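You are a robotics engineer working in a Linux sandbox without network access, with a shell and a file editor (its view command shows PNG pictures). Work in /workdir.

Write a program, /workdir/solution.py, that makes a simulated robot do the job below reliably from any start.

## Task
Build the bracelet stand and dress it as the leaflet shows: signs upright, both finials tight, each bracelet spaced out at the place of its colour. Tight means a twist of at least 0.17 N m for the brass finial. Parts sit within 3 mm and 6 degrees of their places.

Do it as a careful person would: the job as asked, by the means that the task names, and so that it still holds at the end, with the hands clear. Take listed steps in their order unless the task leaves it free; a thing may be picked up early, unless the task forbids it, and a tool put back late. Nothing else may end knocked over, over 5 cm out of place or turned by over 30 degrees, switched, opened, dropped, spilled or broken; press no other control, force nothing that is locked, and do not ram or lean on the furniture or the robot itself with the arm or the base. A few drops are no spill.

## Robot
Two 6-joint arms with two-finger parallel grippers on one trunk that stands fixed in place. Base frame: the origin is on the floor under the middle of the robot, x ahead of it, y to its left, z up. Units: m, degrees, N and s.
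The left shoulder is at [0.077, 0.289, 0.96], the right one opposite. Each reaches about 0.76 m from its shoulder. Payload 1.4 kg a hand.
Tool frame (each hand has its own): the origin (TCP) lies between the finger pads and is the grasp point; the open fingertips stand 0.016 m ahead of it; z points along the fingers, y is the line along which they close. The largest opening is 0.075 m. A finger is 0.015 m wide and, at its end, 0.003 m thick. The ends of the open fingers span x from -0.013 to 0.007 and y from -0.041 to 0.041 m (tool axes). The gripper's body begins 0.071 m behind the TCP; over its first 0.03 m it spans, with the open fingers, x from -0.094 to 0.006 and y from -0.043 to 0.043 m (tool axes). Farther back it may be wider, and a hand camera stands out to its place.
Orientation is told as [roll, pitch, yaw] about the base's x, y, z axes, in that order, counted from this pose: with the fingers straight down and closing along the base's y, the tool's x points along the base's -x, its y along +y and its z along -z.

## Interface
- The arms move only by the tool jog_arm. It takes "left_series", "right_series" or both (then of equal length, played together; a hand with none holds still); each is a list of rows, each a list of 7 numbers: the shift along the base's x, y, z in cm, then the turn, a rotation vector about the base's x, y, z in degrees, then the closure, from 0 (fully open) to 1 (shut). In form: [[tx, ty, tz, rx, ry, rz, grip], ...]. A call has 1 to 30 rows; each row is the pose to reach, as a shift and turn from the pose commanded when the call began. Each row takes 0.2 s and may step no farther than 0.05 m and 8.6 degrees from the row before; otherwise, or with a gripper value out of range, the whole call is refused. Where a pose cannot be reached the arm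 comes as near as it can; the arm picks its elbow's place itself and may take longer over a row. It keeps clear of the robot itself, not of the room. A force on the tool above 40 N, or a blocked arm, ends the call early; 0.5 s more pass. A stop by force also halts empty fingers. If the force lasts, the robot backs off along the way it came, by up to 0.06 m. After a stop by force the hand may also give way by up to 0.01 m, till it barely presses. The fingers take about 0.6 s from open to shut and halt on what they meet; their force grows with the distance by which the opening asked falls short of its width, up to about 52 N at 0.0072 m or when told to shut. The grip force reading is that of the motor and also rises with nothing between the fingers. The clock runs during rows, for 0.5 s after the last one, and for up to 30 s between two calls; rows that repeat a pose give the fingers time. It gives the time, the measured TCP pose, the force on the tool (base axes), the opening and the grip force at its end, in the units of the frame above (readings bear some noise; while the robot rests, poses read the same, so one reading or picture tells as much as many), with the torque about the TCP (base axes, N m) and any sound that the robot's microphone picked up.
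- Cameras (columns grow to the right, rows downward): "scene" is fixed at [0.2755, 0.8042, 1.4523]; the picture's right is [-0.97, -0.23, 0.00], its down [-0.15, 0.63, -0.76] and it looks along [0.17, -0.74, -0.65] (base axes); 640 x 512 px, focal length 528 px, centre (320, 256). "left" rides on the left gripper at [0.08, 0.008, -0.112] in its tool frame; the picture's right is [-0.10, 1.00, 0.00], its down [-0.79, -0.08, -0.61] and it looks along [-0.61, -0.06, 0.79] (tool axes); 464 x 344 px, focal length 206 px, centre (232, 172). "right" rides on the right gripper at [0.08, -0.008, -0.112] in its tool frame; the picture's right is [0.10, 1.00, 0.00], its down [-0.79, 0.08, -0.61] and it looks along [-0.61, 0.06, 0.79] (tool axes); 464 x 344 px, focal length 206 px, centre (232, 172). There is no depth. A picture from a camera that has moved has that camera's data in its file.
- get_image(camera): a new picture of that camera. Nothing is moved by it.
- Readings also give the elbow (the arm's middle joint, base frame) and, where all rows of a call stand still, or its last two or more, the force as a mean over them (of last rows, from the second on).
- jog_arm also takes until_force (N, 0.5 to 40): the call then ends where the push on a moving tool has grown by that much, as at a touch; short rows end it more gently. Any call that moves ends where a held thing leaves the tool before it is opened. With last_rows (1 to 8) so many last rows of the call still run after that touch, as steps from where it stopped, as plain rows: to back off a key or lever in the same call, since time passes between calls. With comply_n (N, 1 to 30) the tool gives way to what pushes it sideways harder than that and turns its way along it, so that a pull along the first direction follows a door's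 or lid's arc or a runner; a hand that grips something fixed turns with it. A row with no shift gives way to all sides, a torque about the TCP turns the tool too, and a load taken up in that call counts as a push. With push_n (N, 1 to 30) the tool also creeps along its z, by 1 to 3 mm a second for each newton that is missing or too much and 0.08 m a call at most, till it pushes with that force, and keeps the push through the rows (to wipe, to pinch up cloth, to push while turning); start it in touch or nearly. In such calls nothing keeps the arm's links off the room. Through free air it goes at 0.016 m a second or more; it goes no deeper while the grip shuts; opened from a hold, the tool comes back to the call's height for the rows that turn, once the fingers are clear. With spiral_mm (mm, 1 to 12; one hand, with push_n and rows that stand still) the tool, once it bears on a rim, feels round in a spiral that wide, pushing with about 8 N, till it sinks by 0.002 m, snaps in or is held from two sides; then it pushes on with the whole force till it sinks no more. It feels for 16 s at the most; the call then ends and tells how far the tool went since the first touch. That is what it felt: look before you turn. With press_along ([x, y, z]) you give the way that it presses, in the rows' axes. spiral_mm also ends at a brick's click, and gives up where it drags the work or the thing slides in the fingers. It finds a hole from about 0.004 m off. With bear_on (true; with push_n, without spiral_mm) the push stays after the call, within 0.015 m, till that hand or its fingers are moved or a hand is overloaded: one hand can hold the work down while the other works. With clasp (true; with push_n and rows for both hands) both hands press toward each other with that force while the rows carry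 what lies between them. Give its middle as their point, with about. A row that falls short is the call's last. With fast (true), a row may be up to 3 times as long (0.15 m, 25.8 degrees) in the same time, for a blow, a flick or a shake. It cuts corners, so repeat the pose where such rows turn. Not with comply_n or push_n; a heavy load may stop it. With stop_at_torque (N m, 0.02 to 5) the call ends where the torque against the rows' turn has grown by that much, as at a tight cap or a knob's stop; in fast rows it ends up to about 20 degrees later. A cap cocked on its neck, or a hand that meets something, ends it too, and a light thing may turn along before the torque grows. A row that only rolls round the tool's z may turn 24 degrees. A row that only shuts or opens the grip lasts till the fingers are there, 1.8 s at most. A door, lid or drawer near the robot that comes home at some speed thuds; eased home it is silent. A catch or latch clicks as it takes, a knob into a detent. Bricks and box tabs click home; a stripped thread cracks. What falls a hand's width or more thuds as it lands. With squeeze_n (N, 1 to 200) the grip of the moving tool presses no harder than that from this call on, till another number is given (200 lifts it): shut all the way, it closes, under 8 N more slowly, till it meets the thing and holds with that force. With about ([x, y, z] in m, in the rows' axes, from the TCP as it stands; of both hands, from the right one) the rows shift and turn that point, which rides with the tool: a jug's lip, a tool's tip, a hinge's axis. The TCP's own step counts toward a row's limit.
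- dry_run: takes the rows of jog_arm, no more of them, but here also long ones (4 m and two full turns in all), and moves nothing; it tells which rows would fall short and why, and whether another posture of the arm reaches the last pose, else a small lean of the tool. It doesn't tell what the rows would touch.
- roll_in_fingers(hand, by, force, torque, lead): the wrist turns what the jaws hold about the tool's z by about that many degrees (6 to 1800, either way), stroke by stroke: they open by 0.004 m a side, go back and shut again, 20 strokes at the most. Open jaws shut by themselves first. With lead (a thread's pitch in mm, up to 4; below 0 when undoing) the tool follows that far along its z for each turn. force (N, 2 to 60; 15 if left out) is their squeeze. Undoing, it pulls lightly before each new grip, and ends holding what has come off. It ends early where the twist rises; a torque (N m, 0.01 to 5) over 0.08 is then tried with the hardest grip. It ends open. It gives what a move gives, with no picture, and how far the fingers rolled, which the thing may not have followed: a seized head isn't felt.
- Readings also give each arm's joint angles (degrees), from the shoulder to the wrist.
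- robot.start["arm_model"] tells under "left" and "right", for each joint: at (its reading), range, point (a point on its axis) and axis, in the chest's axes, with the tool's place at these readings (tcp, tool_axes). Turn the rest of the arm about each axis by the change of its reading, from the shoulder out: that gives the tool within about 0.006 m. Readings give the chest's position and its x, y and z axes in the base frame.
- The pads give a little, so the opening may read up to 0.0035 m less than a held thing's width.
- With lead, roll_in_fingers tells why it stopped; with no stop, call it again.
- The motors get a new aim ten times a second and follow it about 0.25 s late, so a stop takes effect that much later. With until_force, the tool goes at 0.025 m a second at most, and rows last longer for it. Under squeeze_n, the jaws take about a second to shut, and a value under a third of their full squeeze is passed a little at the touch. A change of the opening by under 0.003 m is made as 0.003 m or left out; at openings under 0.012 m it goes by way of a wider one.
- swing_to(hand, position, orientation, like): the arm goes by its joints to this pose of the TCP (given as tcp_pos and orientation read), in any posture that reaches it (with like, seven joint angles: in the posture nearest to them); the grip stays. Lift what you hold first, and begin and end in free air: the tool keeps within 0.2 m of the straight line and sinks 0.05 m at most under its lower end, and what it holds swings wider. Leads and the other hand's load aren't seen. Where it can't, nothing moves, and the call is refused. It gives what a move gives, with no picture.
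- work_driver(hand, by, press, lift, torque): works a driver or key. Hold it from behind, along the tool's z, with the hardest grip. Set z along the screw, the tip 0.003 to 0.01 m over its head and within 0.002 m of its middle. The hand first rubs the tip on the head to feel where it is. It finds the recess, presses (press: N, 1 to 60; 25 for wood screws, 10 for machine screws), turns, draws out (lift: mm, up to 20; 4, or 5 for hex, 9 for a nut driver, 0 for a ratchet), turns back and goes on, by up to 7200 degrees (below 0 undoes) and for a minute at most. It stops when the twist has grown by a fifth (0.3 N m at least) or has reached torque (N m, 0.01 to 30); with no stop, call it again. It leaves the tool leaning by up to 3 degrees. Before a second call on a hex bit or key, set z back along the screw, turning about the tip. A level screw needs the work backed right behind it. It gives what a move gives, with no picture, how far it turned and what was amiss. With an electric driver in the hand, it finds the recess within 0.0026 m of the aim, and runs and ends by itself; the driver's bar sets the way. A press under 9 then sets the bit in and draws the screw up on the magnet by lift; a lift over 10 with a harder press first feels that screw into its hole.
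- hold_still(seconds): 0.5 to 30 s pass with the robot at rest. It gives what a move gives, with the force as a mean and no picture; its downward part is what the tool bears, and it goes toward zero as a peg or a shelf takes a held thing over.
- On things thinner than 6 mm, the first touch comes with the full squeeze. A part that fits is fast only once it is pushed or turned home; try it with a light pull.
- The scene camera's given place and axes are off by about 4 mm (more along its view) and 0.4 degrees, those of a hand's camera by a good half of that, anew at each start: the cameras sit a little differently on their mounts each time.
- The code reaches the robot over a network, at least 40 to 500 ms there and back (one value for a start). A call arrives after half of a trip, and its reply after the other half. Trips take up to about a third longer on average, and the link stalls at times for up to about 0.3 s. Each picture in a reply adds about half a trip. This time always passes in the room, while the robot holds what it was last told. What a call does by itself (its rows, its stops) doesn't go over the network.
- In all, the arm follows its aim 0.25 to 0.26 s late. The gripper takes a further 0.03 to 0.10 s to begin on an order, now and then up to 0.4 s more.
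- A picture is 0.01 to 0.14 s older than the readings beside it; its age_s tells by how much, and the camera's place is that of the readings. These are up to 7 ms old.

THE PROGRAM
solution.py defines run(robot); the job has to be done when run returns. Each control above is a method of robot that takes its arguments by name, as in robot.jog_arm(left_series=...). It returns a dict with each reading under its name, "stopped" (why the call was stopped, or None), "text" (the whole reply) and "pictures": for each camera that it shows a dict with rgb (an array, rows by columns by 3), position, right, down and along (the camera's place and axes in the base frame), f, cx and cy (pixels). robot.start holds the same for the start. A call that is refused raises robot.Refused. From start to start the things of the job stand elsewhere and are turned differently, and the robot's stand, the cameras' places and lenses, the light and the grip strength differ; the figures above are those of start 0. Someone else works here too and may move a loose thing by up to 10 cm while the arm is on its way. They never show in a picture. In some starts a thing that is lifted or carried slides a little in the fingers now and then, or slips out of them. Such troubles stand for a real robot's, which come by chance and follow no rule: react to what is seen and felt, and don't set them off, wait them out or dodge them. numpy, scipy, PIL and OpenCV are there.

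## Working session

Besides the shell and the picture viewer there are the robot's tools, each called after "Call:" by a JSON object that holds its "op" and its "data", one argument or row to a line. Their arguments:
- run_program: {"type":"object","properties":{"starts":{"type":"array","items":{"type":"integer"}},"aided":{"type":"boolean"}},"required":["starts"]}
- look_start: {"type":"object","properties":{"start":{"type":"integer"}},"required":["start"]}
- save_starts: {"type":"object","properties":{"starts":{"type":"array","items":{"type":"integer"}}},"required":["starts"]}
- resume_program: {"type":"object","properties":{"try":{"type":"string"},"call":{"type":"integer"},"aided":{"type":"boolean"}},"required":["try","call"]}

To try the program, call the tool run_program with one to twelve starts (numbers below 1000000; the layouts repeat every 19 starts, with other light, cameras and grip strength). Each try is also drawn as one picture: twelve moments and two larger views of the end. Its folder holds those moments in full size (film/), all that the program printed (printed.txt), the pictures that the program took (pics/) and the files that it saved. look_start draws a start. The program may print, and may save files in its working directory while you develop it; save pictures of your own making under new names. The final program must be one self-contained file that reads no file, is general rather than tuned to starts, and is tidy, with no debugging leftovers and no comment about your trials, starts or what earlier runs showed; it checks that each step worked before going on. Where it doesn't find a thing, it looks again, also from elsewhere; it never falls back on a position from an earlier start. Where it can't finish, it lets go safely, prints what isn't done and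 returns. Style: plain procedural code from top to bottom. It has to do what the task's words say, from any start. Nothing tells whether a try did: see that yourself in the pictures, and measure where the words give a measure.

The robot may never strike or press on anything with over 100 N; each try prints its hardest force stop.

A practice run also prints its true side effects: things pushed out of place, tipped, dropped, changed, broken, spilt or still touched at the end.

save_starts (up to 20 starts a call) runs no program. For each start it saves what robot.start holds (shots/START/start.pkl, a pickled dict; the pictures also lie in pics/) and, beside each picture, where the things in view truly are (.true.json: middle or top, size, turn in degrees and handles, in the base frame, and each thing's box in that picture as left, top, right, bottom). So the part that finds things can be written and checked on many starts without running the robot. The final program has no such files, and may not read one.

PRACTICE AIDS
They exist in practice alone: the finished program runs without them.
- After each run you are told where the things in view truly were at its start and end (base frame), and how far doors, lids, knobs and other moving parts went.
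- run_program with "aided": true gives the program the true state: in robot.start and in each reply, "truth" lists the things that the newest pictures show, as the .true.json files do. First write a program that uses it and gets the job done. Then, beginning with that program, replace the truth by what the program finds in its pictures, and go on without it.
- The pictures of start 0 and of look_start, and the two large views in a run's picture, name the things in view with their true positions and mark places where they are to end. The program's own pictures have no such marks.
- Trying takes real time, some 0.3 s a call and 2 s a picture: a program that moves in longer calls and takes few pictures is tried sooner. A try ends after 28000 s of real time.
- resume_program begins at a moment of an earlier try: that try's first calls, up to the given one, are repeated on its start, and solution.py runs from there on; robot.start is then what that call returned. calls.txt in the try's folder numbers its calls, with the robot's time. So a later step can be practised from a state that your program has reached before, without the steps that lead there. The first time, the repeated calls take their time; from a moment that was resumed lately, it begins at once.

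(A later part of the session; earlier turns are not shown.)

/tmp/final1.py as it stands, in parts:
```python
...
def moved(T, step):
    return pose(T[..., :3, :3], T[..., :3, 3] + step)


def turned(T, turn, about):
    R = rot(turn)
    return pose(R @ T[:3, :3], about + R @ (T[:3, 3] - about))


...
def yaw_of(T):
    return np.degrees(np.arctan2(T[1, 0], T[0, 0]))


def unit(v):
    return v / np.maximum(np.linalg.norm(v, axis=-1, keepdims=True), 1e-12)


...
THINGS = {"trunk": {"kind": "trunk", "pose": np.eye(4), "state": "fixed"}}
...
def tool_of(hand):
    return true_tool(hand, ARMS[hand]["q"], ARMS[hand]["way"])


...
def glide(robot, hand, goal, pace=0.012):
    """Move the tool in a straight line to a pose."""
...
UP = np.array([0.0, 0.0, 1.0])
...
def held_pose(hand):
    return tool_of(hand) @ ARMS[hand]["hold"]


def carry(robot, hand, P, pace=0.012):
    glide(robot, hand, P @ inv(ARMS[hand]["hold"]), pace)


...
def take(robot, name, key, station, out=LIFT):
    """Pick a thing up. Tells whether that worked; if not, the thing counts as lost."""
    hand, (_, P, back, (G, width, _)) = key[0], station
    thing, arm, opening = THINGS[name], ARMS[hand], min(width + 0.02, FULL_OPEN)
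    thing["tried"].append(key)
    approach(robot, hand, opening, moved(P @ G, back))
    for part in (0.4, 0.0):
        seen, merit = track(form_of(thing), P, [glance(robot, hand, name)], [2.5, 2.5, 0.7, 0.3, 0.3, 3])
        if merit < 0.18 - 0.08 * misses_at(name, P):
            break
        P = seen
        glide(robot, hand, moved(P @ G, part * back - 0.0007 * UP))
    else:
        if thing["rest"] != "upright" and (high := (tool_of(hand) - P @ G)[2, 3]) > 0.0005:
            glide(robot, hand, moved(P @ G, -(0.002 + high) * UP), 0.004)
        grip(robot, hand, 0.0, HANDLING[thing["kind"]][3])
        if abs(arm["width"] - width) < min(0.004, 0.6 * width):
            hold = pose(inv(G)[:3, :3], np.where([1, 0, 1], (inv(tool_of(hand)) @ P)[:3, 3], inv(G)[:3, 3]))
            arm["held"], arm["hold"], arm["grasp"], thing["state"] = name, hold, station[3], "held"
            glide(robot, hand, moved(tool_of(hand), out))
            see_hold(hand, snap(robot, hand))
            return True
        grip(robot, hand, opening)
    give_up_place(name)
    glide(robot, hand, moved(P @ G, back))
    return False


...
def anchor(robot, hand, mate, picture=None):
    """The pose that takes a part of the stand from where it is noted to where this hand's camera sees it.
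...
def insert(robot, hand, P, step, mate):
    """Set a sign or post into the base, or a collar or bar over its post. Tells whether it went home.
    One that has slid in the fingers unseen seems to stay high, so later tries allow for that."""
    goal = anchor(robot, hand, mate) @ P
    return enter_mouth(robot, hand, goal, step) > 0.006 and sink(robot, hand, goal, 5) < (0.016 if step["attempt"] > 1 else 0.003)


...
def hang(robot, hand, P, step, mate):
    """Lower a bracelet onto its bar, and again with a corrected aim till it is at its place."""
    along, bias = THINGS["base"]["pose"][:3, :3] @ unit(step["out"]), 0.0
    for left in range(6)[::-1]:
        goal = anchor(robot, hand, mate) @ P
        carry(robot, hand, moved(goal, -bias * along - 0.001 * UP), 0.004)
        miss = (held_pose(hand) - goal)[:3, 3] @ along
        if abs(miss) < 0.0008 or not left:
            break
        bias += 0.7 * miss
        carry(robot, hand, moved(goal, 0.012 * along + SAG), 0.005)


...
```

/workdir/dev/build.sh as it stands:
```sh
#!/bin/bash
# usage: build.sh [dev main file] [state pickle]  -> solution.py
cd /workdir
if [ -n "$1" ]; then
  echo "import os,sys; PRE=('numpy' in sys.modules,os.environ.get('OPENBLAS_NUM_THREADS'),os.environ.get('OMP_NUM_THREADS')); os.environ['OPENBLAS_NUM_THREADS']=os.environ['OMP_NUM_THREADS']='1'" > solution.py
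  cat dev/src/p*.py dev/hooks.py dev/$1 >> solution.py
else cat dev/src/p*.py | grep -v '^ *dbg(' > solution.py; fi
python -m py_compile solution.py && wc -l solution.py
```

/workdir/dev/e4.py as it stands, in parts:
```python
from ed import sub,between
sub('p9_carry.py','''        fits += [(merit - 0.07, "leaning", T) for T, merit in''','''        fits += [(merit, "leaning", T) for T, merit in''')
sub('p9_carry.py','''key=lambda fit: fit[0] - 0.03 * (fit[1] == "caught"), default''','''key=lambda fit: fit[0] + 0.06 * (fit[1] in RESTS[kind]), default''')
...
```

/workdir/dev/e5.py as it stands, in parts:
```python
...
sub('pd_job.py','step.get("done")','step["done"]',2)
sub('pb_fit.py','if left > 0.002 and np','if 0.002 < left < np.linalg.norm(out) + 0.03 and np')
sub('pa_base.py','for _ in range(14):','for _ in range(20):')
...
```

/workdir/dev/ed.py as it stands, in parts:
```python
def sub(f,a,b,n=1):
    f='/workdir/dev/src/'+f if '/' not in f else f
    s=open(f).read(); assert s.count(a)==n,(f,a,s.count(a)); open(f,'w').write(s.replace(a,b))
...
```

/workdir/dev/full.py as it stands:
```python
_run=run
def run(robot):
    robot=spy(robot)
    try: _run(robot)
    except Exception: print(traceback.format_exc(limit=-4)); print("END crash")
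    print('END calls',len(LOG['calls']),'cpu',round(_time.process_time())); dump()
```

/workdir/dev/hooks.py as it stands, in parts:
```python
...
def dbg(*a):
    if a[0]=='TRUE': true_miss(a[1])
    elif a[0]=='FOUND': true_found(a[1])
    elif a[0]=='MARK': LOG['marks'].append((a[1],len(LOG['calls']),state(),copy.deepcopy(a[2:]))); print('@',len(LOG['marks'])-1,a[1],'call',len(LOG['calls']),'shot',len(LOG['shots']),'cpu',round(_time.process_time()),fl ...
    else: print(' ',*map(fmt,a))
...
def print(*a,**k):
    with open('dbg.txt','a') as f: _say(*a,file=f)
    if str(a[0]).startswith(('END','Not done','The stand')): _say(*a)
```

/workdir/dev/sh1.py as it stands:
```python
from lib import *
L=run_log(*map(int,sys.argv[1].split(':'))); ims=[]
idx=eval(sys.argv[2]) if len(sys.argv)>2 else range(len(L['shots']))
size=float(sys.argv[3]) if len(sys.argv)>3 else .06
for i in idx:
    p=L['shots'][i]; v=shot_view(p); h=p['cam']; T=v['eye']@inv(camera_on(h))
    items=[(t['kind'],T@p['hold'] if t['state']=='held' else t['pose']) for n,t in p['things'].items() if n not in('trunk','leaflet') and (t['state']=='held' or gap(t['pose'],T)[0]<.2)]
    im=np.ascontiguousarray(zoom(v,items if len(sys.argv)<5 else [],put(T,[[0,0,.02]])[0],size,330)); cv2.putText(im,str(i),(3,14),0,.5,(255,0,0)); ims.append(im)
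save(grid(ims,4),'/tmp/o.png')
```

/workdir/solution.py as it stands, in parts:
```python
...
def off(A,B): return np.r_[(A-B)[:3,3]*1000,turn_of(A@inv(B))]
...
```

```bash
cd /workdir/dev; n=$(grep -n "passed its limit" ../runs/067_start122/dbg.txt | cut -d: -f1); sed -n "$((n-16)),$((n+22))p" ../runs/067_start122/dbg.txt | cut -c1-330; echo; n=$(grep -n "would meet" ../runs/067_start129/dbg.txt | cut -d: -f1); sed -n "$((n-8)),$((n+10))p" ../runs/067_start129/dbg.txt | cut -c1-200; grep -c CHECK ../runs/067_start122/dbg.txt; grep "^  take" ../runs/067_start122/dbg.txt | cut -c1-70 | tail -22
```

```text
  CHECK blue bracelet [0.380 -0.561 0.037] 1.482 0.5376 0.5376 0.3242
@ 51 step green bracelet call 1033 shot 228 cpu 173
  park green bracelet left 29 lying [0.428 0.325]
  take green bracelet ('left', 29) [0.248 0.267 0.750] tool z [-0.226 0.126 -0.966]
  seen [-1.3 -0.3 0.1 -0.0 0.0 0.0] 0.4738
  seen [0.2 -0.4 -0.0 -0.0 -0.0 0.0] 0.5596
  at [0.5 -1.0 -0.3 0.2 0.2 -0.2]
  width 0.007 0.006
  hold [-6.1 -0.1 3.1 0.1 -0.0 0.0] 0.2156 0.1945 0.0064
  hold [-0.0 0.0 0.0 0.0 -0.0 0.0] 0.5444 0.5444 0.0064
  down [-0.7 -2.0 -1.5 -0.1 0.1 -0.1]
@ 52 step green bracelet call 1050 shot 232 cpu 178
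  take green bracelet ('left', 11) [0.427 0.323 0.750] tool z [-0.250 0.433 -0.866]
  seen [0.5 0.3 -0.0 -0.0 0.0 0.0] 0.4849
  seen [0.2 0.7 -0.1 0.0 0.0 0.0] 0.4482
  at [-0.6 1.7 13.9 1.4 0.6 -0.5]
green bracelet: the left arm was stopped: stopped in row 1 (left hand): the force on the tool passed its limit at 40 N (the readings are from after the stop); the commanded pose is now the measured one
@ 53 step green bracelet call 1059 shot 234 cpu 179
  take green bracelet ('left', 10) [0.427 0.323 0.750] tool z [-0.148 0.554 -0.819]
  seen [0.1 0.2 -0.1 -0.0 0.0 0.0] 0.4578
  seen [0.1 0.1 -0.3 -0.0 0.0 -0.0] 0.4821
  at [0.4 -0.3 -0.2 -0.0 -0.1 0.0]
  width 0.0652 0.065
  hold [0.2 0.0 -2.1 0.0 -3.9 0.0] 0.4543 0.4052 0.0652
@ 54 hover green bracelet call 1071 shot 237 cpu 181
  hold [0.0 -0.0 -0.0 0.0 -0.0 -0.0] 0.6157 0.6157 0.0652
  base [-0.6 -0.9 0.7 0.1 -0.0 -0.3] 0.9138 55
  mate [-0.7 -0.9 0.9 0.4 -0.0 -0.1] 0.3683
  mouth [1.4 -8.4 0.3 -0.2 -0.1 0.1]
  hold [0.0 -0.0 -0.0 0.0 -0.0 0.0] 0.5054 0.5054 0.0652
  base [0.1 -0.5 -0.0 -0.0 -0.0 -0.4] 0.9167 33
  mate [-0.4 -0.6 0.2 0.2 -0.1 0.2] 0.3649
  hung [-0.6 0.6 1.4 0.2 -0.0 0.1] 0
  base [0.5 1.0 -0.2 0.0 -0.0 0.1] 0.7158 92
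  mate [0.4 1.0 -0.3 0.3 -0.2 0.4] 0.3712
  CHECK green bracelet [-4.8 0.0 -0.0] 0.2768 0.4582 0.4582 0.1995
  take green bracelet ('left', 4) [0.441 0.083 0.918] tool z [0.255 -0.175 -0.951]
  seen [0.7 0.1 -0.0 0.0 0.0 0.2] 0.4996
  seen [-0.1 -0.7 0.0 0.0 0.0 0.4] 0.4463

  at [1.6 -0.1 -1.2 -0.0 -0.5 0.0]
  width 0.0529 0.054
  hold [-0.2 -0.0 -0.5 0.0 -0.1 -0.1] 0.5148 0.4174 0.0529
@ 6 hover cream sign call 219 shot 77 cpu 80
  hold [-0.0 0.0 -0.0 0.0 -0.0 0.0] 0.6739 0.6739 0.0529
  base [0.6 0.5 -0.2 0.0 -0.0 0.0] 0.9375 141
  ways [inf 1.6 1.2 1.6]
  catch [-1.000 1.000] [-0.8 -2.6 1.7]
cream sign: the right arm was stopped: ["row 6 (row 6: the arm would meet the robot's body; short by 0.008 m and 1.0 degrees)"]
@ 7 hover cream sign call 226 shot 78 cpu 80
  hold [-0.0 0.0 -0.0 -0.0 0.0 0.0] 0.6772 0.6772 0.0529
  base [0.3 1.1 -0.3 -0.1 -0.1 0.1] 0.9379 142
  ways [inf 1.6 1.2 1.6]
  catch [1.000 -1.000] [-1.4 1.4 1.2]
     .. [-0.4 2.8 -0.7] [8.1 13.8 0.2]
     .. [3.3 -3.1 -5.8] [7.9 13.9 -0.1]
     .. [3.7 -3.6 -7.9] [7.3 -0.7 0.1]
     .. [1.6 -2.3 -14.3] [-0.763 -0.049 -0.098]
  sunk [0.9 -1.3 0.3 -0.4 -0.1 -0.0]
66
  take yellow bracelet ('left', 5) [0.337 0.375 0.778] tool z [-0.240 
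  take yellow bracelet ('right', 5) [0.346 -0.049 0.833] tool z [0.260
  take teal bracelet ('left', 15) [0.361 0.211 0.750] tool z [0.062 -0
  take purple bracelet ('right', 10) [0.427 -0.250 0.750] tool z [-0.1
  take orange bracelet ('right', 5) [0.317 -0.247 0.778] tool z [-0.28
  take orange bracelet ('left', 4) [0.345 0.086 0.833] tool z [0.256 -
  take white bracelet ('right', 3) [0.311 -0.200 0.778] tool z [-0.256
  take white bracelet ('right', 6) [0.441 -0.049 0.918] tool z [0.206 
  take white bracelet ('right', 5) [0.442 -0.050 0.918] tool z [0.230 
  take white bracelet ('right', 7) [0.442 -0.049 0.918] tool z [0.178 
  take white bracelet ('right', 9) [0.442 -0.048 0.918] tool z [0.007 
  take red bracelet ('left', 10) [0.263 0.456 0.750] tool z [0.260 -0.
  take blue bracelet ('right', 3) [0.323 -0.295 0.778] tool z [-0.256 
  take blue bracelet ('right', 4) [0.443 -0.097 0.918] tool z [0.250 0
  take blue bracelet ('right', 5) [0.443 -0.095 0.918] tool z [0.235 0
  take green bracelet ('left', 29) [0.248 0.267 0.750] tool z [-0.226 
  take green bracelet ('left', 11) [0.427 0.323 0.750] tool z [-0.250 
  take green bracelet ('left', 10) [0.427 0.323 0.750] tool z [-0.148 
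  take green bracelet ('left', 4) [0.441 0.083 0.918] tool z [0.255 -0
  take purple bracelet ('right', 4) [0.346 -0.095 0.833] tool z [0.254
  take teal bracelet ('left', 6) [0.345 0.043 0.833] tool z [0.193 -0.
  take teal bracelet ('left', 5) [0.345 0.041 0.833] tool z [0.236 -0.
```

```bash
cd /workdir/dev; grep -h -A1 "^  at " ../runs/05[6-9]*/dbg.txt ../runs/06*/dbg.txt | grep -v "^--" | paste - - | tr -d '[]' | awk '{z=$4; n++; if (z>2.5|| $2*$2+$3*$3>16) print} END{print n}' | cut -c1-140; export OMP_NUM_THREADS=1 OPENBLAS_NUM_THREADS=1; rm -f /tmp/o.png; python sh1.py 67:122 "range(232,236)"; python - <<'E'
import pickle,numpy as np
L=pickle.load(open('/workdir/runs/067_start122/log.pkl','rb'))
for k in range(1050,1062):
    c=L['calls'][k]
    print(k,c[0],*([np.round(c[2]['left_tcp_pos'],4),c[2]['left_wrist_force'],c[2]['left_width']] if c[0]!='pic' else []))
E
```

```text
  at -4.8 -3.4 -0.2 -0.1 1.1 -0.3	  width 0.0666 0.065
  at -4.3 1.2 -2.7 0.5 0.6 0.4	  width 0.0659 0.065
  at -4.3 -0.9 -3.6 -0.0 0.8 -0.1	  width 0.0191 0.02
  at -0.5 0.3 5.9 -0.2 -0.0 0.0 left 0.0635 51 51	  width 0 0.0635
  at 1.3 -0.5 6.1 0.0 -0.3 0.2 left 0.0635 51 51	  width 0 0.0635
  at -0.7 -0.4 5.7 0.4 0.2 -0.1 left 0.0635 51 51	  width 0 0.0635
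  at 0.8 -0.3 6.3 -0.1 -0.0 0.1 left 0.0635 51 51	  width 0 0.0635
  at 0.4 0.4 5.6 0.2 0.1 -0.0 left 0.0635 51 51	  width 0 0.0635
  at -0.5 -0.2 5.9 0.0 -0.1 -0.1 left 0.0275 46 51	  width 0 0.0275
  at -0.6 0.3 6.1 0.1 0.1 0.1 left 0.0635 51 51	  width 0 0.0635
  at -0.6 -0.4 5.7 0.2 -0.1 -0.1 left 0.0635 51 51	  width 0 0.0635
  at 0.9 -1.3 5.9 -0.4 -0.3 -0.1 left 0.0275 46 51	  width 0 0.0275
  at 0.2 1.1 6.3 -0.0 -0.2 0.1 left 0.0635 51 51	  width 0 0.0635
  at 0.3 0.3 6.0 0.1 0.1 0.2 left 0.0635 51 51	  width 0 0.0635
  at 2.0 -1.5 6.1 -0.2 -0.4 0.0 left 0.0275 46 51	  width 0 0.0275
  at 0.5 0.3 5.6 0.2 -0.4 0.2 left 0.0635 51 51	  width 0 0.0635
  at 0.2 0.2 6.2 0.2 0.0 -0.0 right 0.0635 39 51	  width 0 0.0635
  at -0.1 0.4 6.0 0.0 0.2 -0.0 left 0.0275 37 51	  width 0 0.0275
  at -1.1 -2.9 6.6 -0.5 -0.2 -0.1 right 0.0635 22 22	  width 0.003 0.0635
  at -4.5 1.1 -6.1 0.1 1.1 -0.1	  width 0.0457 0.046
  at -4.8 -0.5 -2.8 -0.2 1.1 0.1	  width 0.0529 0.054
  at -3.7 -2.3 -2.0 -0.2 0.6 -0.1	  width 0.0458 0.046
  at -3.6 -1.8 -0.1 -0.1 1.0 -0.1	  width 0.0662 0.065
  at -3.4 -3.2 -3.2 -0.2 0.5 0.0	  width 0.0666 0.065
  at -2.7 -0.8 3.8 -0.6 1.1 -0.4	  width 0.0658 0.065
  at -4.2 -1.3 -6.8 -0.0 1.0 -0.2	  width 0.0459 0.046
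  at -4.6 -0.0 -0.7 0.1 0.6 0.1	  width 0.0657 0.065
  at -3.7 3.2 6.6 0.4 0.2 0.0 left 0.0635 22 22	  width 0.0031 0.0635
  at -7.6 0.4 -0.3 -0.4 0.7 0.1	  width 0.0666 0.065
  at -3.5 4.1 -5.4 0.8 0.8 -0.1 left 0.0635 55 55	  width 0.0636 0.0635
  at -2.7 1.0 4.2 0.9 1.4 -0.2	  width 0.0647 0.065
  at 6.4 -1.3 9.6 0.1 -1.3 -0.1	  width 0.0457 0.046
  at 3.3 -3.1 1.1 -0.3 -0.6 -0.1	  width 0.0445 0.044
  at -10.7 0.8 -3.7 -1.8 1.4 0.6	  width 0.0235 0.024
  at 0.9 -0.8 3.4 -0.0 -0.6 0.1	  width 0.0527 0.054
  at -3.4 2.5 -1.7 0.5 0.8 0.3	  width 0.0239 0.024
  at -2.0 0.2 2.8 0.1 0.4 0.1 left 0.0635 48 52	  width 0.0635 0.0635
  at -3.1 -1.0 3.1 -0.2 1.0 0.2 left 0.0635 43 47	  width 0.0635 0.0635
  at -4.6 -0.8 -5.4 -0.2 1.0 0.2	  width 0.0191 0.02
  at -2.5 0.1 9.7 0.1 0.6 -0.1	  width 0.0654 0.065
  at -5.9 -0.9 -12.4 -0.1 1.6 0.0	  width 0.0458 0.046
  at -6.5 1.4 -1.4 0.4 1.2 0.1	  width 0.0239 0.024
  at -1.4 2.5 6.1 0.6 0.5 0.4 left 0.0635 21 21	  width 0 0.0635
  at -4.7 -0.9 -2.8 -0.2 0.7 0.3	  width 0.053 0.054
  at -5.1 -1.7 -4.0 -0.0 1.0 0.1	  width 0.0238 0.024
  at -4.2 0.0 -2.7 -0.0 0.6 -0.0	  width 0.0531 0.054
  at 6.5 -3.9 7.1 -1.6 -1.8 0.1 left 0.0635 34 34	  width 0 0.0635
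  at 4.3 -2.5 3.8 -1.4 -1.4 -0.0 left 0.0635 34 34	  width 0.0633 0.0635
  at -1.7 0.4 4.3 0.3 1.0 0.8	  width 0.0666 0.065
  at -5.8 0.5 -4.5 0.1 1.1 -0.0	  width 0.0668 0.065
  at -3.4 0.3 2.8 -0.1 0.6 0.1 left 0.0635 48 52	  width 0.0635 0.0635
  at -1.8 -0.2 3.1 -0.5 0.7 -0.0	  width 0.0647 0.065
  at -0.6 1.7 13.9 1.4 0.6 -0.5	green bracelet: the left arm was stopped: stopped in row 1 (left hand): the force on the tool passed its lim
1822
1050 jog_arm [0.4052 0.3466 0.8328] [-0.2, 0.6, -0.3] 0.075
1051 jog_arm [0.4256 0.3195 0.8265] [0.6, -0.8, -0.9] 0.075
1052 pic
1053 jog_arm [0.4223 0.3216 0.7823] [-2.0, 0.8, -0.8] 0.075
1054 pic
1055 jog_arm [0.4227 0.3217 0.77  ] [3.1, -1.5, 5.7] 0.0748
1056 jog_arm [0.4234 0.323  0.7698] [-12.1, 2.3, 10.8] 0.0745
1057 jog_arm [0.4224 0.3229 0.7665] [-1.0, -0.6, 1.8] 0.0697
1058 swing_to [0.4224 0.3228 0.7668] [0.4, 0.2, 0.8] 0.0697
1059 jog_arm [0.4205 0.3221 0.768 ] [-0.2, -0.6, 0.0] 0.0748
1060 jog_arm [0.4205 0.3221 0.768 ] [-0.2, -0.9, 1.2] 0.0748
1061 jog_arm [0.4229 0.3207 0.8243] [-0.2, -0.6, -0.3] 0.0748
```

```bash
cd /workdir/dev; export OMP_NUM_THREADS=1 OPENBLAS_NUM_THREADS=1; ls ../runs/067_start133/film | head -5; cat > /tmp/a.py <<'E'
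import re,glob,numpy as np
for d in sorted(glob.glob('/workdir/runs/067_start13[0-3]')):
    print(d[-12:]); cur=None; o=''
    for l in open(d+'/dbg.txt'):
        v=[float(x) for x in re.findall(r'-?\d+\.?\d*(?:e-?\d+)?',l)]
        if l.startswith('@') and 'step' in l and 'bracelet' in l: 
            n=l.split()[3]
            if n!=cur: o+='\n  '+n+': '; cur=n
        if not cur: continue
        if l.startswith('  base'): b=v
        if l.startswith('  mate'): m=v
        if l.startswith('  hung'): o+='H(%.1f%s x%.1f z%.1f) '%(m[5]-b[5],'' if m[6]>.4 else '?',v[0],v[2])
        if l.startswith('  CHECK'): o+='C(%.1f%s l%.1f) '%(m[5]-b[5],'' if m[6]>.4 else '?',v[1])
    print(o)
E
python /tmp/a.py | cut -c1-250
```

```text
00_0s.png
01_63s.png
02_160s.png
03_280s.png
04_467s.png
067_start130

  yellow: H(-1.5 x-1.7 z-0.6) H(-1.5 x0.1 z-1.3) C(-1.5 l0.3) 
  teal: H(-0.2? x-0.8 z0.2) C(-1.2 l-0.4) 
  purple: H(0.2? x-0.3 z0.4) C(-0.8 l-0.2) H(-0.8 x0.6 z-0.5) C(-0.8 l-0.7) 
  orange: H(0.5 x-0.4 z-0.2) C(0.5 l0.1) 
  white: H(-0.8? x0.7 z1.1) H(-1.3 x0.9 z1.7) C(-1.6 l0.2) 
  red: H(-0.8 x-0.5 z1.3) C(-0.6 l-0.0) 
  blue: H(-0.1? x0.3 z0.1) C(-1.1 l-0.7) 
  green: H(-0.7? x-0.1 z-1.1) C(-0.9 l0.3) H(-0.8 x0.7 z-0.2) C(-0.6 l-0.6) 
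  yellow: C(0.2 l-0.3) C(-0.2 l-0.0) 
  purple: C(0.2 l0.0) C(0.5 l0.0) H(0.4 x-0.2 z-0.2) H(0.4 x0.7 z0.6) C(0.6 l-0.5) C(0.3 l0.1) 
  white: C(-0.6 l-0.0) C(-0.7 l-0.3) 
  blue: C(-0.7 l-0.3) C(-0.4? l-0.1) H(-0.1? x0.5 z-0.4) C(-0.9 l-0.6) C(0.0 l-0.3) 
  teal: C(0.8 l-0.7) C(0.7 l-0.7) 
  orange: C(0.0 l-0.0) C(0.7 l0.3) 
  red: C(-0.8 l-0.2) C(-0.5 l0.2) 
  green: C(-1.1 l-0.2) C(0.0 l-0.1) 
  yellow: C(0.4 l-0.3) C(0.1 l-0.1) 
  purple: C(0.2 l-0.5) C(0.6 l-0.3) 
  white: C(-0.5 l-0.0) C(-0.7 l-0.3) 
  blue: C(-0.6 l-0.4) C(-0.7 l-0.0) 
  teal: C(0.6 l-0.2) C(0.6 l-0.3) 
  orange: C(0.0 l0.1) C(0.6 l0.4) 
  red: C(-0.9 l-0.1) C(-0.7 l-0.0) 
  green: C(-1.0 l-0.3) C(-0.1 l-0.2) 
067_start131

  yellow: H(-0.5 x0.0 z-1.2) H(-0.4 x-0.3 z-0.9) C(-0.1 l0.6) H(0.1 x-0.7 z-0.7) C(-0.3 l-0.4) 
  teal: H(0.2 x1.9 z0.5) H(-0.2? x1.2 z0.9) C(-0.9 l-0.1) 
  purple: H(-0.8 x-0.2 z-1.3) H(-0.7 x-0.3 z-0.6) C(-0.3 l0.0) 
  orange: H(-0.3 x-0.2 z-1.3) H(-0.6 x0.7 z-0.6) C(-0.9 l-0.3) 
  white: H(1.5 x1.6 z0.5) C(1.1 l-0.3) 
  red: H(1.4? x1.3 z3.1) C(1.2 l-0.0) H(1.2? x1.0 z0.2) H(1.0? x1.5 z1.1) H(0.7? x1.0 z0.7) H(0.8 x1.7 z0.5) C(0.9 l-0.3) H(0.6? x0.7 z0.3) C(0.4 l-0.4) H(-0.2 x-0.1 z-0.1) C(0.6 l-0.3) 
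  blue: H(-0.3? x2.7 z1.8) H(1.4? x2.2 z1.3) H(1.3? x1.7 z1.2) C(1.6 l-0.1) 
  green: H(1.0? x1.2 z1.4) H(0.1? x2.2 z1.1) C(0.2 l-0.1) 
  yellow: C(-0.4 l-0.8) C(-0.3 l-0.1) 
  purple: C(-0.4 l0.3) C(-0.1? l-0.3) 
  white: C(-0.1 l0.0) C(0.4 l0.0) 
  blue: C(0.3 l-0.1) C(0.7 l-0.3) 
  teal: C(-0.6 l0.0) C(0.1 l0.1) 
  orange: C(-0.1 l-0.3) C(-1.3? l0.0) 
  red: C(0.6 l-0.4) C(0.3 l-0.4) H(0.1? x1.6 z0.1) C(0.6 l-0.2) C(0.4 l-0.4) 
  green: C(0.1 l-0.5) C(0.6 l-0.2) 
  yellow: C(-0.5 l-0.4) C(-0.2 l-0.1) 
  purple: C(-0.4 l0.2) C(0.1? l-0.3) 
  white: C(-0.0 l-0.0) C(0.4 l-0.1) 
  blue: C(0.3 l-0.1) C(0.9 l-0.4) 
  teal: C(-0.5 l-0.1) C(-0.1 l-0.5) 
  orange: C(-0.1 l-0.1) C(-1.1 l-0.3) 
  red: C(0.7 l-0.3) C(0.3 l-0.4) 
  green: C(0.0 l-0.7) C(0.5 l-0.2) 
067_start132

  yellow: H(-1.5 x-0.0 z-0.2) H(-1.4 x-0.1 z-0.3) C(-1.5 l0.4) 
  teal: H(-1.4 x-0.9 z-1.2) C(-1.7 l0.4) H(-1.6 x-0.2 z0.0) C(-1.5 l-0.3) 
  purple: H(0.6? x-0.5 z0.3) C(-0.3 l0.7) 
  orange: H(-0.5 x-0.1 z-1.0) C(-0.4 l-0.7) 
  white: H(-1.8 x-0.4 z-0.9) H(-1.9 x-0.4 z-0.9) C(-2.0 l-0.4) H(-1.8 x0.6 z0.2) C(-1.7 l-0.7) 
  red: H(0.1? x0.4 z1.2) H(-0.6? x2.5 z2.3) C(-0.7 l-0.2) 
  blue: H(-1.1? x-0.3 z-1.1) H(-0.9? x-0.5 z-0.6) H(-0.8? x-0.6 z-0.8) C(-0.7 l-0.4) H(-0.6 x-0.8 z-0.9) H(-0.7 x-0.1 z-1.2) C(-0.5 l-0.6) 
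  green: H(-0.3 x-0.1 z-1.1) H(-0.3? x-0.0 z-1.8) H(-0.4? x0.1 z-1.3) C(-0.6 l0.4) 
  yellow: C(-0.6 l-0.0) C(-0.3 l-0.0) H(0.5 x-0.6 z0.3) C(-0.4 l-0.2) C(0.1 l-0.3) 
  purple: C(0.0 l-0.2) C(-0.8 l-0.2) 
  white: C(-0.9 l-0.4) C(-0.2 l-0.2) 
  blue: C(-0.5 l-0.2) C(0.2 l-0.2) 
  teal: C(0.4 l0.4) C(0.0 l-0.1) 
  orange: C(-0.1 l-0.7) C(0.3 l-0.0) 
  red: C(-0.2 l-0.1) C(-0.7 l-0.5) 
  green: C(-0.1 l-0.0) C(-0.8 l-0.1) H(-0.6 x0.9 z-0.4) H(-0.3? x0.5 z-0.2) H(-0.1? x-0.3 z-0.3) C(-1.0 l0.4) C(-1.1 l-0.1) 
  yellow: C(-0.4 l-0.4) C(0.1 l-0.3) 
  purple: C(0.2 l-0.0) C(-0.8 l-0.1) 
  white: C(-1.1 l-0.4) C(-0.6 l-0.2) 
  blue: C(-1.0 l-0.5) C(-0.0 l-0.2) 
  teal: C(0.6 l0.1) C(0.1 l-0.1) 
  orange: C(-0.2 l-0.4) C(0.3 l-0.2) 
  red: C(-0.5 l-0.0) C(-0.9 l-0.4) 
  green: C(-0.7 l-0.1) C(-1.1 l-0.0) 
067_start133

  yellow: H(-1.1 x-0.7 z-0.3) C(-1.0 l0.2) 
  teal: H(-1.1? x-0.1 z0.5) C(-0.4 l-0.2) 
  purple: H(-0.2 x-0.0 z1.1) C(0.1 l-0.1) 
  orange: H(0.1 x0.6 z-0.6) H(-0.1 x0.1 z-1.4) C(-0.2 l0.8) 
  white: H(0.0? x4.0 z1.7) C(0.5 l0.3) 
  red: H(-0.1? x-0.2 z1.3) C(0.9 l-0.3) 
  blue: H(0.1 x1.3 z1.6) C(0.3 l-0.2) H(0.9 x1.4 z-0.7) H(1.0 x0.5 z-0.3) C(1.5 l-0.4) 
  green: H(1.4 x0.8 z1.5) C(1.6 l-0.2) H(1.6 x0.0 z-0.0) H(1.4 x-1.1 z-0.6) C(1.5 l0.1) H(1.7 x-0.3 z1.5) C(1.5 l-0.3) 
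  yellow: C(-0.3 l0.2) C(-0.3 l-0.2) 
  purple: C(-0.5 l-0.4) C(-0.2? l0.3) 
  white: C(1.1 l-0.1) C(0.4 l-0.2) 
  blue: C(0.7 l-0.0) C(0.2? l0.1) H(-0.2 x1.4 z-0.9) H(-0.5 x1.1 z0.1) C(0.8 l-0.4) C(0.8 l-0.3) H(0.1? x1.4 z0.8) C(0.7 l-0.3) C(0.7 l-0.1) H(0.2 x2.3 z1.1) C(0.5? l0.0) C(0.6 l-0.1) 
  teal: C(0.1 l-0.2) C(-0.3 l-0.7) 
  orange: C(-0.2 l0.0) C(-0.5 l0.5) 
  red: C(1.6 l0.0) C(1.0 l0.4) 
  green: C(0.8? l0.3) C(0.5 l-0.2) 
  yellow: C(-0.2 l0.2) C(0.1 l0.1) 
  purple: C(-0.5 l-0.5) C(-0.3 l0.2) 
  white: C(1.3 l0.1) C(0.7 l-0.2) 
  blue: C(1.2 l0.0) C(0.9? l-0.1) H(1.7 x1.5 z0.2) H(1.5 x1.5 z1.8) C(0.9 l-0.3) C(0.0 l-0.1) C(1.3? l-0.1) 
  teal: C(0.2 l-0.5) C(-0.3 l-0.8) 
  orange: C(-0.2 l0.2) C(-0.4 l0.3) 
  red: C(1.8 l0.1) C(1.2 l0.4) 
  green: C(-0.1? l0.2) C(0.6 l-0.1) 
  yellow: C(-0.5 l0.0) C(0.0 l-0.3) 
  purple: C(-0.5 l-0.4) C(-0.3? l0.1) 
  white: C(1.3 l0.0) C(0.7 l-0.1) 
  blue: C(1.2 l-0.0) C(0.2? l-0.2) 
  teal: C(0.1 l-0.1) C(-0.2 l-0.9) 
  orange: C(-0.2 l0.0) C(-0.2 l0.4) 
  red: C(1.5 l0.1) C(1.1 l-0.0) 
  green: C(-0.2? l0.2) C(0.6 l-0.2) 
```

```bash
cd /workdir/dev; export OMP_NUM_THREADS=1 OPENBLAS_NUM_THREADS=1; grep -n -A4 "^def turned\|^def yaw_of" src/*.py; cat > /tmp/e.py <<'E'
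import sys; sys.path.insert(0,'/workdir/dev')
from ed import *
sub('pb_fit.py','''and again with a corrected aim till it is at its place."""
    along, bias = THINGS["base"]["pose"][:3, :3] @ unit(step["out"]), 0.0
    for left in range(6)[::-1]:
        goal = anchor(robot, hand, mate) @ P
        carry(robot, hand, moved(goal, -bias * along - 0.001 * UP), 0.004)
        miss = (held_pose(hand) - goal)[:3, 3] @ along
        dbg("hung", off(held_pose(hand), goal), bias * 1000)
        if abs(miss) < 0.0008 or not left:
''','''and again with a corrected aim till it is at its place.
    The aim leaves out how far the bar has turned in its play, so that the bracelet draws it straight."""
    along, bias = THINGS["base"]["pose"][:3, :3] @ unit(step["out"]), np.zeros(3)
    for left in range(6)[::-1]:
        offset = anchor(robot, hand, mate)
        goal = offset @ turned(P, -yaw_of(offset) * UP, THINGS[mate]["pose"][:3, 3])
        carry(robot, hand, moved(goal, -bias - 0.001 * UP), 0.004)
        miss = (held_pose(hand) - goal)[:3, 3] * [1, 1, 0]
        dbg("hung", off(held_pose(hand), goal), bias * 1000)
        if abs(miss @ along) < 0.0008 and np.linalg.norm(miss) < 0.0017 or not left:
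''')
sub('p9_carry.py','''        if thing["rest"] != "upright" and (high := (tool_of(hand) - P @ G)[2, 3]) > 0.0005:
''','''        if (high := (tool_of(hand) - P @ G)[2, 3]) > 0.011:
            glide(robot, hand, moved(P @ G, back))
            raise RuntimeError("the fingers have come down on top of it")
        if thing["rest"] != "upright" and high > 0.0005:
''')
E
python /tmp/e.py; ./build.sh && cp ../solution.py /tmp/final1.py && python unused.py /tmp/final1.py && ./build.sh full.py
```

```text
src/p1_arm.py:51:def turned(T, turn, about):
src/p1_arm.py-52-    R = rot(turn)
src/p1_arm.py-53-    return pose(R @ T[:3, :3], about + R @ (T[:3, 3] - about))
src/p1_arm.py-54-
src/p1_arm.py-55-
--
src/p1_arm.py:68:def yaw_of(T):
src/p1_arm.py-69-    return np.degrees(np.arctan2(T[1, 0], T[0, 0]))
src/p1_arm.py-70-
src/p1_arm.py-71-
src/p1_arm.py-72-def unit(v):
2782 solution.py
max line 140 0
2931 solution.py
```

Call:
{"op": "run_program", "data": {
  "starts": [134,135,136,137,138,139,140]
}}

```text
start 134: the program ran to its end; ended at 3014 s after 1215 calls; force stops 0; side effects: none; picture: runs/068_start134/film.png
truly, at the start (base frame, m): weighted stand base middle [0.469, -0.025, 0.754], turned 80.0 degrees; short oak post middle [0.505, 0.2, 0.809], turned -90.0 degrees; square brass collar middle [0.582, 0.15, 0.744], turned 129.0 degrees; velvet bar middle [0.401, 0.306, 0.763], turned -90.0 degrees; tall oak post middle [0.505, 0.26, 0.852], turned -90.0 degrees; square brass collar middle [0.563, 0.307, 0.744], turned 179.0 degrees; velvet bar middle [0.39, -0.308, 0.763], turned -90.0 degrees; sign plate middle [0.51, -0.245, 0.773], turned -90.0 degrees; sign plate middle [0.55, -0.245, 0.773], turned -90.0 degrees; sign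 plate middle [0.47, -0.245, 0.773], turned -90.0 degrees; wide laced bracelet middle [0.276, -0.363, 0.778], turned -103.0 degrees; wide laced bracelet middle [0.251, 0.143, 0.75], turned 166.0 degrees; wide laced bracelet middle [0.297, 0.334, 0.778], turned -87.0 degrees; wide laced bracelet middle [0.285, -0.052, 0.75], turned -156.0 degrees; wide laced bracelet middle [0.299, 0.286, 0.778], turned -87.0 degrees; wide laced bracelet middle [0.264, 0.472, 0.75], turned 96.0 degrees
truly, at the end (base frame, m): weighted stand base middle [0.362, 0.001, 0.754], turned -88.0 degrees; velvet bar middle [0.332, 0.0, 0.84], turned 92.0 degrees; tall oak post middle [0.428, 0.004, 0.852], turned -88.0 degrees; square brass collar middle [0.428, 0.004, 0.772], turned 2.0 degrees; velvet bar middle [0.428, 0.004, 0.925], turned 93.0 degrees; sign plate middle [0.273, 0.061, 0.773], turned -88.0 degrees; sign plate middle [0.276, -0.003, 0.773], turned -88.0 degrees; sign plate middle [0.278, -0.067, 0.773], turned -88.0 degrees; wide laced bracelet middle [0.329, 0.09, 0.833], turned 92.0 degrees; wide laced bracelet middle [0.332, 0.046, 0.833], turned 93.0 degrees; wide laced bracelet middle [0.333, -0.046, 0.833], turned 92.0 degrees; wide laced bracelet middle [0.334, -0.091, 0.833], turned -88.0 degrees; wide laced bracelet middle [0.425, 0.092, 0.918], turned -87.0 degrees; wide laced bracelet middle [0.426, 0.048, 0.918], turned 91.0 degrees; wide laced bracelet middle [0.43, -0.042, 0.918], turned -89.0 degrees; wide laced bracelet middle [0.432, -0.086, 0.918], turned 92.0 degrees
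The stand is built and dressed.
END calls 1215 cpu 197

start 135: the program ran to its end; ended at 2694 s after 1049 calls; force stops 0; side effects: none; picture: runs/068_start135/film.png
truly, at the start (base frame, m): weighted stand base middle [0.457, -0.031, 0.754], turned 83.0 degrees; short oak post middle [0.505, 0.2, 0.809], turned -90.0 degrees; square brass collar middle [0.694, 0.235, 0.744], turned -108.0 degrees; velvet bar middle [0.627, 0.359, 0.763], turned -171.0 degrees; tall oak post middle [0.505, 0.26, 0.852], turned -90.0 degrees; square brass collar middle [0.547, 0.467, 0.744], turned -67.0 degrees; velvet bar middle [0.402, -0.306, 0.763], turned -90.0 degrees; sign plate middle [0.51, -0.245, 0.773], turned -90.0 degrees; sign plate middle [0.55, -0.245, 0.773], turned -90.0 degrees; sign plate middle [0.47, -0.245, 0.773], turned -90.0 degrees; wide laced bracelet middle [0.346, -0.324, 0.772], turned -1.0 degrees; wide laced bracelet middle [0.337, 0.153, 0.75], turned -175.0 degrees; wide laced bracelet middle [0.377, 0.34, 0.778], turned -86.0 degrees; wide laced bracelet middle [0.26, -0.148, 0.75], turned 33.0 degrees; wide laced bracelet middle [0.242, 0.155, 0.75], turned 82.0 degrees; wide laced bracelet middle [0.24, 0.404, 0.75], turned 161.0 degrees
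truly, at the end (base frame, m): weighted stand base middle [0.377, 0.003, 0.754], turned -89.0 degrees; square brass collar middle [0.443, 0.004, 0.772], turned -179.0 degrees; velvet bar middle [0.347, 0.002, 0.84], turned 90.0 degrees; tall oak post middle [0.443, 0.004, 0.852], turned -90.0 degrees; velvet bar middle [0.443, 0.004, 0.925], turned 90.0 degrees; sign plate middle [0.29, 0.066, 0.773], turned -90.0 degrees; sign plate middle [0.291, 0.001, 0.773], turned -90.0 degrees; sign plate middle [0.291, -0.062, 0.773], turned -89.0 degrees; wide laced bracelet middle [0.345, 0.091, 0.833], turned 91.0 degrees; wide laced bracelet middle [0.346, 0.047, 0.833], turned 90.0 degrees; wide laced bracelet middle [0.347, -0.044, 0.833], turned 90.0 degrees; wide laced bracelet middle [0.348, -0.087, 0.833], turned -89.0 degrees; wide laced bracelet middle [0.443, 0.094, 0.918], turned 91.0 degrees; wide laced bracelet middle [0.444, 0.05, 0.918], turned 91.0 degrees; wide laced bracelet middle [0.444, -0.041, 0.918], turned 90.0 degrees; wide laced bracelet middle [0.443, -0.086, 0.918], turned 90.0 degrees
The stand is built and dressed.
END calls 1049 cpu 181

start 136: the program ran to its end; ended at 2603 s after 956 calls; force stops 0; side effects: bar roll high on the floor; picture: runs/068_start136/film.png
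truly, at the start (base frame, m): weighted stand base middle [0.553, 0.125, 0.754], turned 0.0 degrees; short oak post middle [0.605, 0.35, 0.809], turned -90.0 degrees; square brass collar middle [0.724, 0.613, 0.744], turned 103.0 degrees; velvet bar middle [0.424, 0.28, 0.763], turned 0.0 degrees; tall oak post middle [0.605, 0.41, 0.852], turned -90.0 degrees; square brass collar middle [0.652, 0.275, 0.744], turned 32.0 degrees; velvet bar middle [0.492, -0.127, 0.763], turned -91.0 degrees; sign plate middle [0.61, -0.095, 0.773], turned -90.0 degrees; sign plate middle [0.65, -0.095, 0.773], turned -90.0 degrees; sign plate middle [0.57, -0.095, 0.773], turned -90.0 degrees; wide laced bracelet middle [0.385, -0.174, 0.778], turned -90.0 degrees; wide laced bracelet middle [0.362, 0.362, 0.778], turned -92.0 degrees; wide laced bracelet middle [0.537, 0.439, 0.772], turned 26.0 degrees; wide laced bracelet middle [0.355, 0.064, 0.75], turned 12.0 degrees; wide laced bracelet middle [0.363, 0.409, 0.778], turned -92.0 degrees; wide laced bracelet middle [0.438, 0.598, 0.75], turned 164.0 degrees
truly, at the end (base frame, m): weighted stand base middle [0.412, 0.065, 0.754], turned -89.0 degrees; short oak post middle [0.382, 0.065, 0.809], turned -179.0 degrees; square brass collar middle [0.383, 0.065, 0.772], turned 1.0 degrees; velvet bar middle [0.382, 0.065, 0.84], turned -89.0 degrees; tall oak post middle [0.478, 0.066, 0.852], turned -90.0 degrees; square brass collar middle [0.478, 0.065, 0.772], turned -90.0 degrees; velvet bar middle [0.476, -0.683, 0.023], turned -101.0 degrees; sign plate middle [0.326, 0.128, 0.773], turned -90.0 degrees; sign plate middle [0.326, 0.063, 0.773], turned -90.0 degrees; sign plate middle [0.327, 0.0, 0.773], turned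 -90.0 degrees; wide laced bracelet middle [0.385, -0.174, 0.778], turned -90.0 degrees; wide laced bracelet middle [0.362, 0.362, 0.778], turned -92.0 degrees; wide laced bracelet middle [0.537, 0.439, 0.772], turned 26.0 degrees; wide laced bracelet middle [0.572, -0.346, 0.75], turned -164.0 degrees; wide laced bracelet middle [0.363, 0.409, 0.778], turned -92.0 degrees; wide laced bracelet middle [0.438, 0.598, 0.75], turned 164.0 degrees
Not done: bar, finial, finial, yellow bracelet, teal bracelet, purple bracelet, orange bracelet, white bracelet, red bracelet, blue bracelet, green bracelet
END calls 956 cpu 357

start 137: the program ran to its end; ended at 2511 s after 999 calls; force stops 0; side effects: none; picture: runs/068_start137/film.png
truly, at the start (base frame, m): weighted stand base middle [0.47, 0.049, 0.754], turned -180.0 degrees; short oak post middle [0.505, 0.25, 0.809], turned -90.0 degrees; square brass collar middle [0.689, 0.288, 0.744], turned 63.0 degrees; velvet bar middle [0.42, 0.368, 0.763], turned -107.0 degrees; tall oak post middle [0.505, 0.31, 0.852], turned -90.0 degrees; square brass collar middle [0.602, 0.448, 0.744], turned 89.0 degrees; velvet bar middle [0.361, -0.432, 0.763], turned -165.0 degrees; sign plate middle [0.51, -0.195, 0.773], turned -90.0 degrees; sign plate middle [0.55, -0.195, 0.773], turned -90.0 degrees; sign plate middle [0.47, -0.195, 0.773], turned -90.0 degrees; wide laced bracelet middle [0.364, -0.248, 0.75], turned 36.0 degrees; wide laced bracelet middle [0.291, 0.091, 0.75], turned -140.0 degrees; wide laced bracelet middle [0.262, 0.41, 0.778], turned -95.0 degrees; wide laced bracelet middle [0.253, -0.088, 0.75], turned -84.0 degrees; wide laced bracelet middle [0.258, 0.362, 0.778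], turned -95.0 degrees; wide laced bracelet middle [0.266, 0.458, 0.778], turned -95.0 degrees
truly, at the end (base frame, m): weighted stand base middle [0.376, 0.013, 0.754], turned -91.0 degrees; velvet bar middle [0.345, 0.015, 0.84], turned 88.0 degrees; tall oak post middle [0.442, 0.012, 0.852], turned -91.0 degrees; square brass collar middle [0.346, 0.014, 0.772], turned -2.0 degrees; velvet bar middle [0.442, 0.012, 0.925], turned -91.0 degrees; sign plate middle [0.291, 0.08, 0.773], turned -92.0 degrees; sign plate middle [0.29, 0.015, 0.773], turned -91.0 degrees; sign plate middle [0.288, -0.049, 0.773], turned -92.0 degrees; wide laced bracelet middle [0.35, 0.104, 0.833], turned 88.0 degrees; wide laced bracelet middle [0.345, 0.06, 0.833], turned 89.0 degrees; wide laced bracelet middle [0.445, 0.102, 0.918], turned 88.0 degrees; wide laced bracelet middle [0.444, 0.056, 0.918], turned 89.0 degrees; wide laced bracelet middle [0.441, -0.032, 0.918], turned -91.0 degrees; wide laced bracelet middle [0.441, -0.079, 0.918], turned -92.0 degrees; brass finial middle [0.346, 0.015, 0.873], turned 64.0 degrees; brass finial middle [0.442, 0.012, 0.958], turned 157.0 degrees
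The stand is built and dressed.
END calls 999 cpu 152

start 138: the program ran to its end; ended at 2966 s after 1025 calls; force stops 0; side effects: none; picture: runs/068_start138/film.png
truly, at the start (base frame, m): weighted stand base middle [0.41, 0.049, 0.754], turned 122.0 degrees; short oak post middle [0.505, 0.25, 0.809], turned -90.0 degrees; square brass collar middle [0.649, 0.455, 0.744], turned -122.0 degrees; velvet bar middle [0.367, 0.341, 0.763], turned -87.0 degrees; tall oak post middle [0.505, 0.31, 0.852], turned -90.0 degrees; square brass collar middle [0.435, 0.439, 0.744], turned -6.0 degrees; velvet bar middle [0.399, -0.253, 0.763], turned -88.0 degrees; sign plate middle [0.51, -0.195, 0.773], turned -90.0 degrees; sign plate middle [0.55, -0.195, 0.773], turned -90.0 degrees; sign plate middle [0.47, -0.195, 0.773], turned -90.0 degrees; wide laced bracelet middle [0.291, -0.278, 0.778], turned -90.0 degrees; wide laced bracelet middle [0.258, 0.242, 0.778], turned -88.0 degrees; wide laced bracelet middle [0.254, 0.338, 0.778], turned -88.0 degrees; wide laced bracelet middle [0.291, -0.182, 0.778], turned -90.0 degrees; wide laced bracelet middle [0.256, 0.29, 0.778], turned -88.0 degrees; wide laced bracelet middle [0.307, 0.541, 0.75], turned -140.0 degrees
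truly, at the end (base frame, m): weighted stand base middle [0.369, 0.009, 0.754], turned -90.0 degrees; square brass collar middle [0.435, 0.008, 0.772], turned 89.0 degrees; velvet bar middle [0.339, 0.008, 0.84], turned 89.0 degrees; tall oak post middle [0.435, 0.008, 0.852], turned -91.0 degrees; velvet bar middle [0.435, 0.008, 0.925], turned 89.0 degrees; sign plate middle [0.283, 0.073, 0.773], turned -91.0 degrees; sign plate middle [0.282, 0.009, 0.773], turned -90.0 degrees; sign plate middle [0.282, -0.055, 0.773], turned -91.0 degrees; wide laced bracelet middle [0.34, 0.101, 0.833], turned -90.0 degrees; wide laced bracelet middle [0.34, 0.053, 0.833], turned -91.0 degrees; wide laced bracelet middle [0.338, -0.035, 0.833], turned 89.0 degrees; wide laced bracelet middle [0.337, -0.08, 0.833], turned -91.0 degrees; wide laced bracelet middle [0.438, 0.096, 0.918], turned -92.0 degrees; wide laced bracelet middle [0.437, 0.054, 0.918], turned 89.0 degrees; wide laced bracelet middle [0.434, -0.036, 0.918], turned -91.0 degrees; wide laced bracelet middle [0.434, -0.082, 0.918], turned -91.0 degrees
The stand is built and dressed.
END calls 1025 cpu 182

start 139: the program ran to its end; ended at 3271 s after 1272 calls; force stops 0; side effects: none; picture: runs/068_start139/film.png
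truly, at the start (base frame, m): weighted stand base middle [0.547, 0.094, 0.754], turned 177.0 degrees; short oak post middle [0.555, 0.3, 0.809], turned -90.0 degrees; square brass collar middle [0.493, 0.637, 0.744], turned -112.0 degrees; velvet bar middle [0.471, 0.376, 0.763], turned 94.0 degrees; tall oak post middle [0.555, 0.36, 0.852], turned -90.0 degrees; square brass collar middle [0.651, 0.461, 0.744], turned 35.0 degrees; velvet bar middle [0.445, -0.198, 0.763], turned -93.0 degrees; sign plate middle [0.56, -0.145, 0.773], turned -90.0 degrees; sign plate middle [0.6, -0.145, 0.773], turned -90.0 degrees; sign plate middle [0.52, -0.145, 0.773], turned -90.0 degrees; wide laced bracelet middle [0.358, -0.207, 0.778], turned -85.0 degrees; wide laced bracelet middle [0.341, 0.193, 0.778], turned -92.0 degrees; wide laced bracelet middle [0.345, 0.289, 0.778], turned -92.0 degrees; wide laced bracelet middle [0.329, 0.04, 0.75], turned -153.0 degrees; wide laced bracelet middle [0.343, 0.241, 0.778], turned -92.0 degrees; wide laced bracelet middle [0.36, 0.464, 0.75], turned -140.0 degrees
truly, at the end (base frame, m): weighted stand base middle [0.365, 0.037, 0.754], turned -90.0 degrees; square brass collar middle [0.432, 0.036, 0.772], turned 179.0 degrees; velvet bar middle [0.336, 0.037, 0.84], turned -90.0 degrees; tall oak post middle [0.431, 0.036, 0.852], turned -92.0 degrees; velvet bar middle [0.431, 0.036, 0.925], turned -91.0 degrees; sign plate middle [0.279, -0.026, 0.773], turned -90.0 degrees; wide laced bracelet middle [0.337, 0.127, 0.833], turned -91.0 degrees; wide laced bracelet middle [0.335, 0.082, 0.833], turned -90.0 degrees; wide laced bracelet middle [0.336, -0.007, 0.833], turned -90.0 degrees; wide laced bracelet middle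 [0.335, -0.053, 0.833], turned -90.0 degrees; wide laced bracelet middle [0.433, 0.127, 0.918], turned 89.0 degrees; wide laced bracelet middle [0.433, 0.081, 0.918], turned 90.0 degrees; wide laced bracelet middle [0.429, -0.009, 0.918], turned -91.0 degrees; wide laced bracelet middle [0.43, -0.053, 0.918], turned -90.0 degrees; brass finial middle [0.336, 0.037, 0.873], turned -161.0 degrees; brass finial middle [0.431, 0.036, 0.958], turned -2.0 degrees
The stand is built and dressed.
END calls 1272 cpu 226

start 140: the program ran to its end; ended at 2774 s after 1074 calls; force stops 0; side effects: none; picture: runs/068_start140/film.png
truly, at the start (base frame, m): weighted stand base middle [0.466, -0.029, 0.754], turned -92.0 degrees; short oak post middle [0.505, 0.2, 0.809], turned -90.0 degrees; square brass collar middle [0.447, 0.148, 0.744], turned -124.0 degrees; velvet bar middle [0.6, 0.371, 0.763], turned -103.0 degrees; tall oak post middle [0.505, 0.26, 0.852], turned -90.0 degrees; square brass collar middle [0.354, 0.451, 0.744], turned 31.0 degrees; velvet bar middle [0.488, -0.464, 0.763], turned -91.0 degrees; sign plate middle [0.51, -0.245, 0.773], turned -90.0 degrees; sign plate middle [0.55, -0.245, 0.773], turned -90.0 degrees; sign plate middle [0.47, -0.245, 0.773], turned -90.0 degrees; wide laced bracelet middle [0.255, -0.328, 0.778], turned -89.0 degrees; wide laced bracelet middle [0.264, 0.056, 0.75], turned -77.0 degrees; wide laced bracelet middle [0.35, 0.253, 0.778], turned -100.0 degrees; wide laced bracelet middle [0.291, -0.128, 0.75], turned -93.0 degrees; wide laced bracelet middle [0.342, 0.206, 0.778], turned -100.0 degrees; wide laced bracelet middle [0.359, 0.3, 0.778], turned -100.0 degrees
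truly, at the end (base frame, m): weighted stand base middle [0.371, 0.008, 0.754], turned -89.0 degrees; velvet bar middle [0.437, 0.009, 0.925], turned 89.0 degrees; tall oak post middle [0.437, 0.008, 0.852], turned -91.0 degrees; sign plate middle [0.284, 0.071, 0.773], turned -90.0 degrees; sign plate middle [0.285, 0.006, 0.773], turned -89.0 degrees; sign plate middle [0.286, -0.058, 0.773], turned -89.0 degrees; wide laced bracelet middle [0.436, 0.099, 0.918], turned 91.0 degrees; wide laced bracelet middle [0.436, 0.053, 0.918], turned 91.0 degrees; wide laced bracelet middle [0.438, -0.036, 0.918], turned -90.0 degrees; wide laced bracelet middle [0.434, -0.079, 0.918], turned 90.0 degrees; brass finial middle [0.437, 0.008, 0.958], turned 165.0 degrees; bangle tray middle [0.254, -0.304, 0.748], turned -89.0 degrees
The stand is built and dressed.
END calls 1074 cpu 198
```

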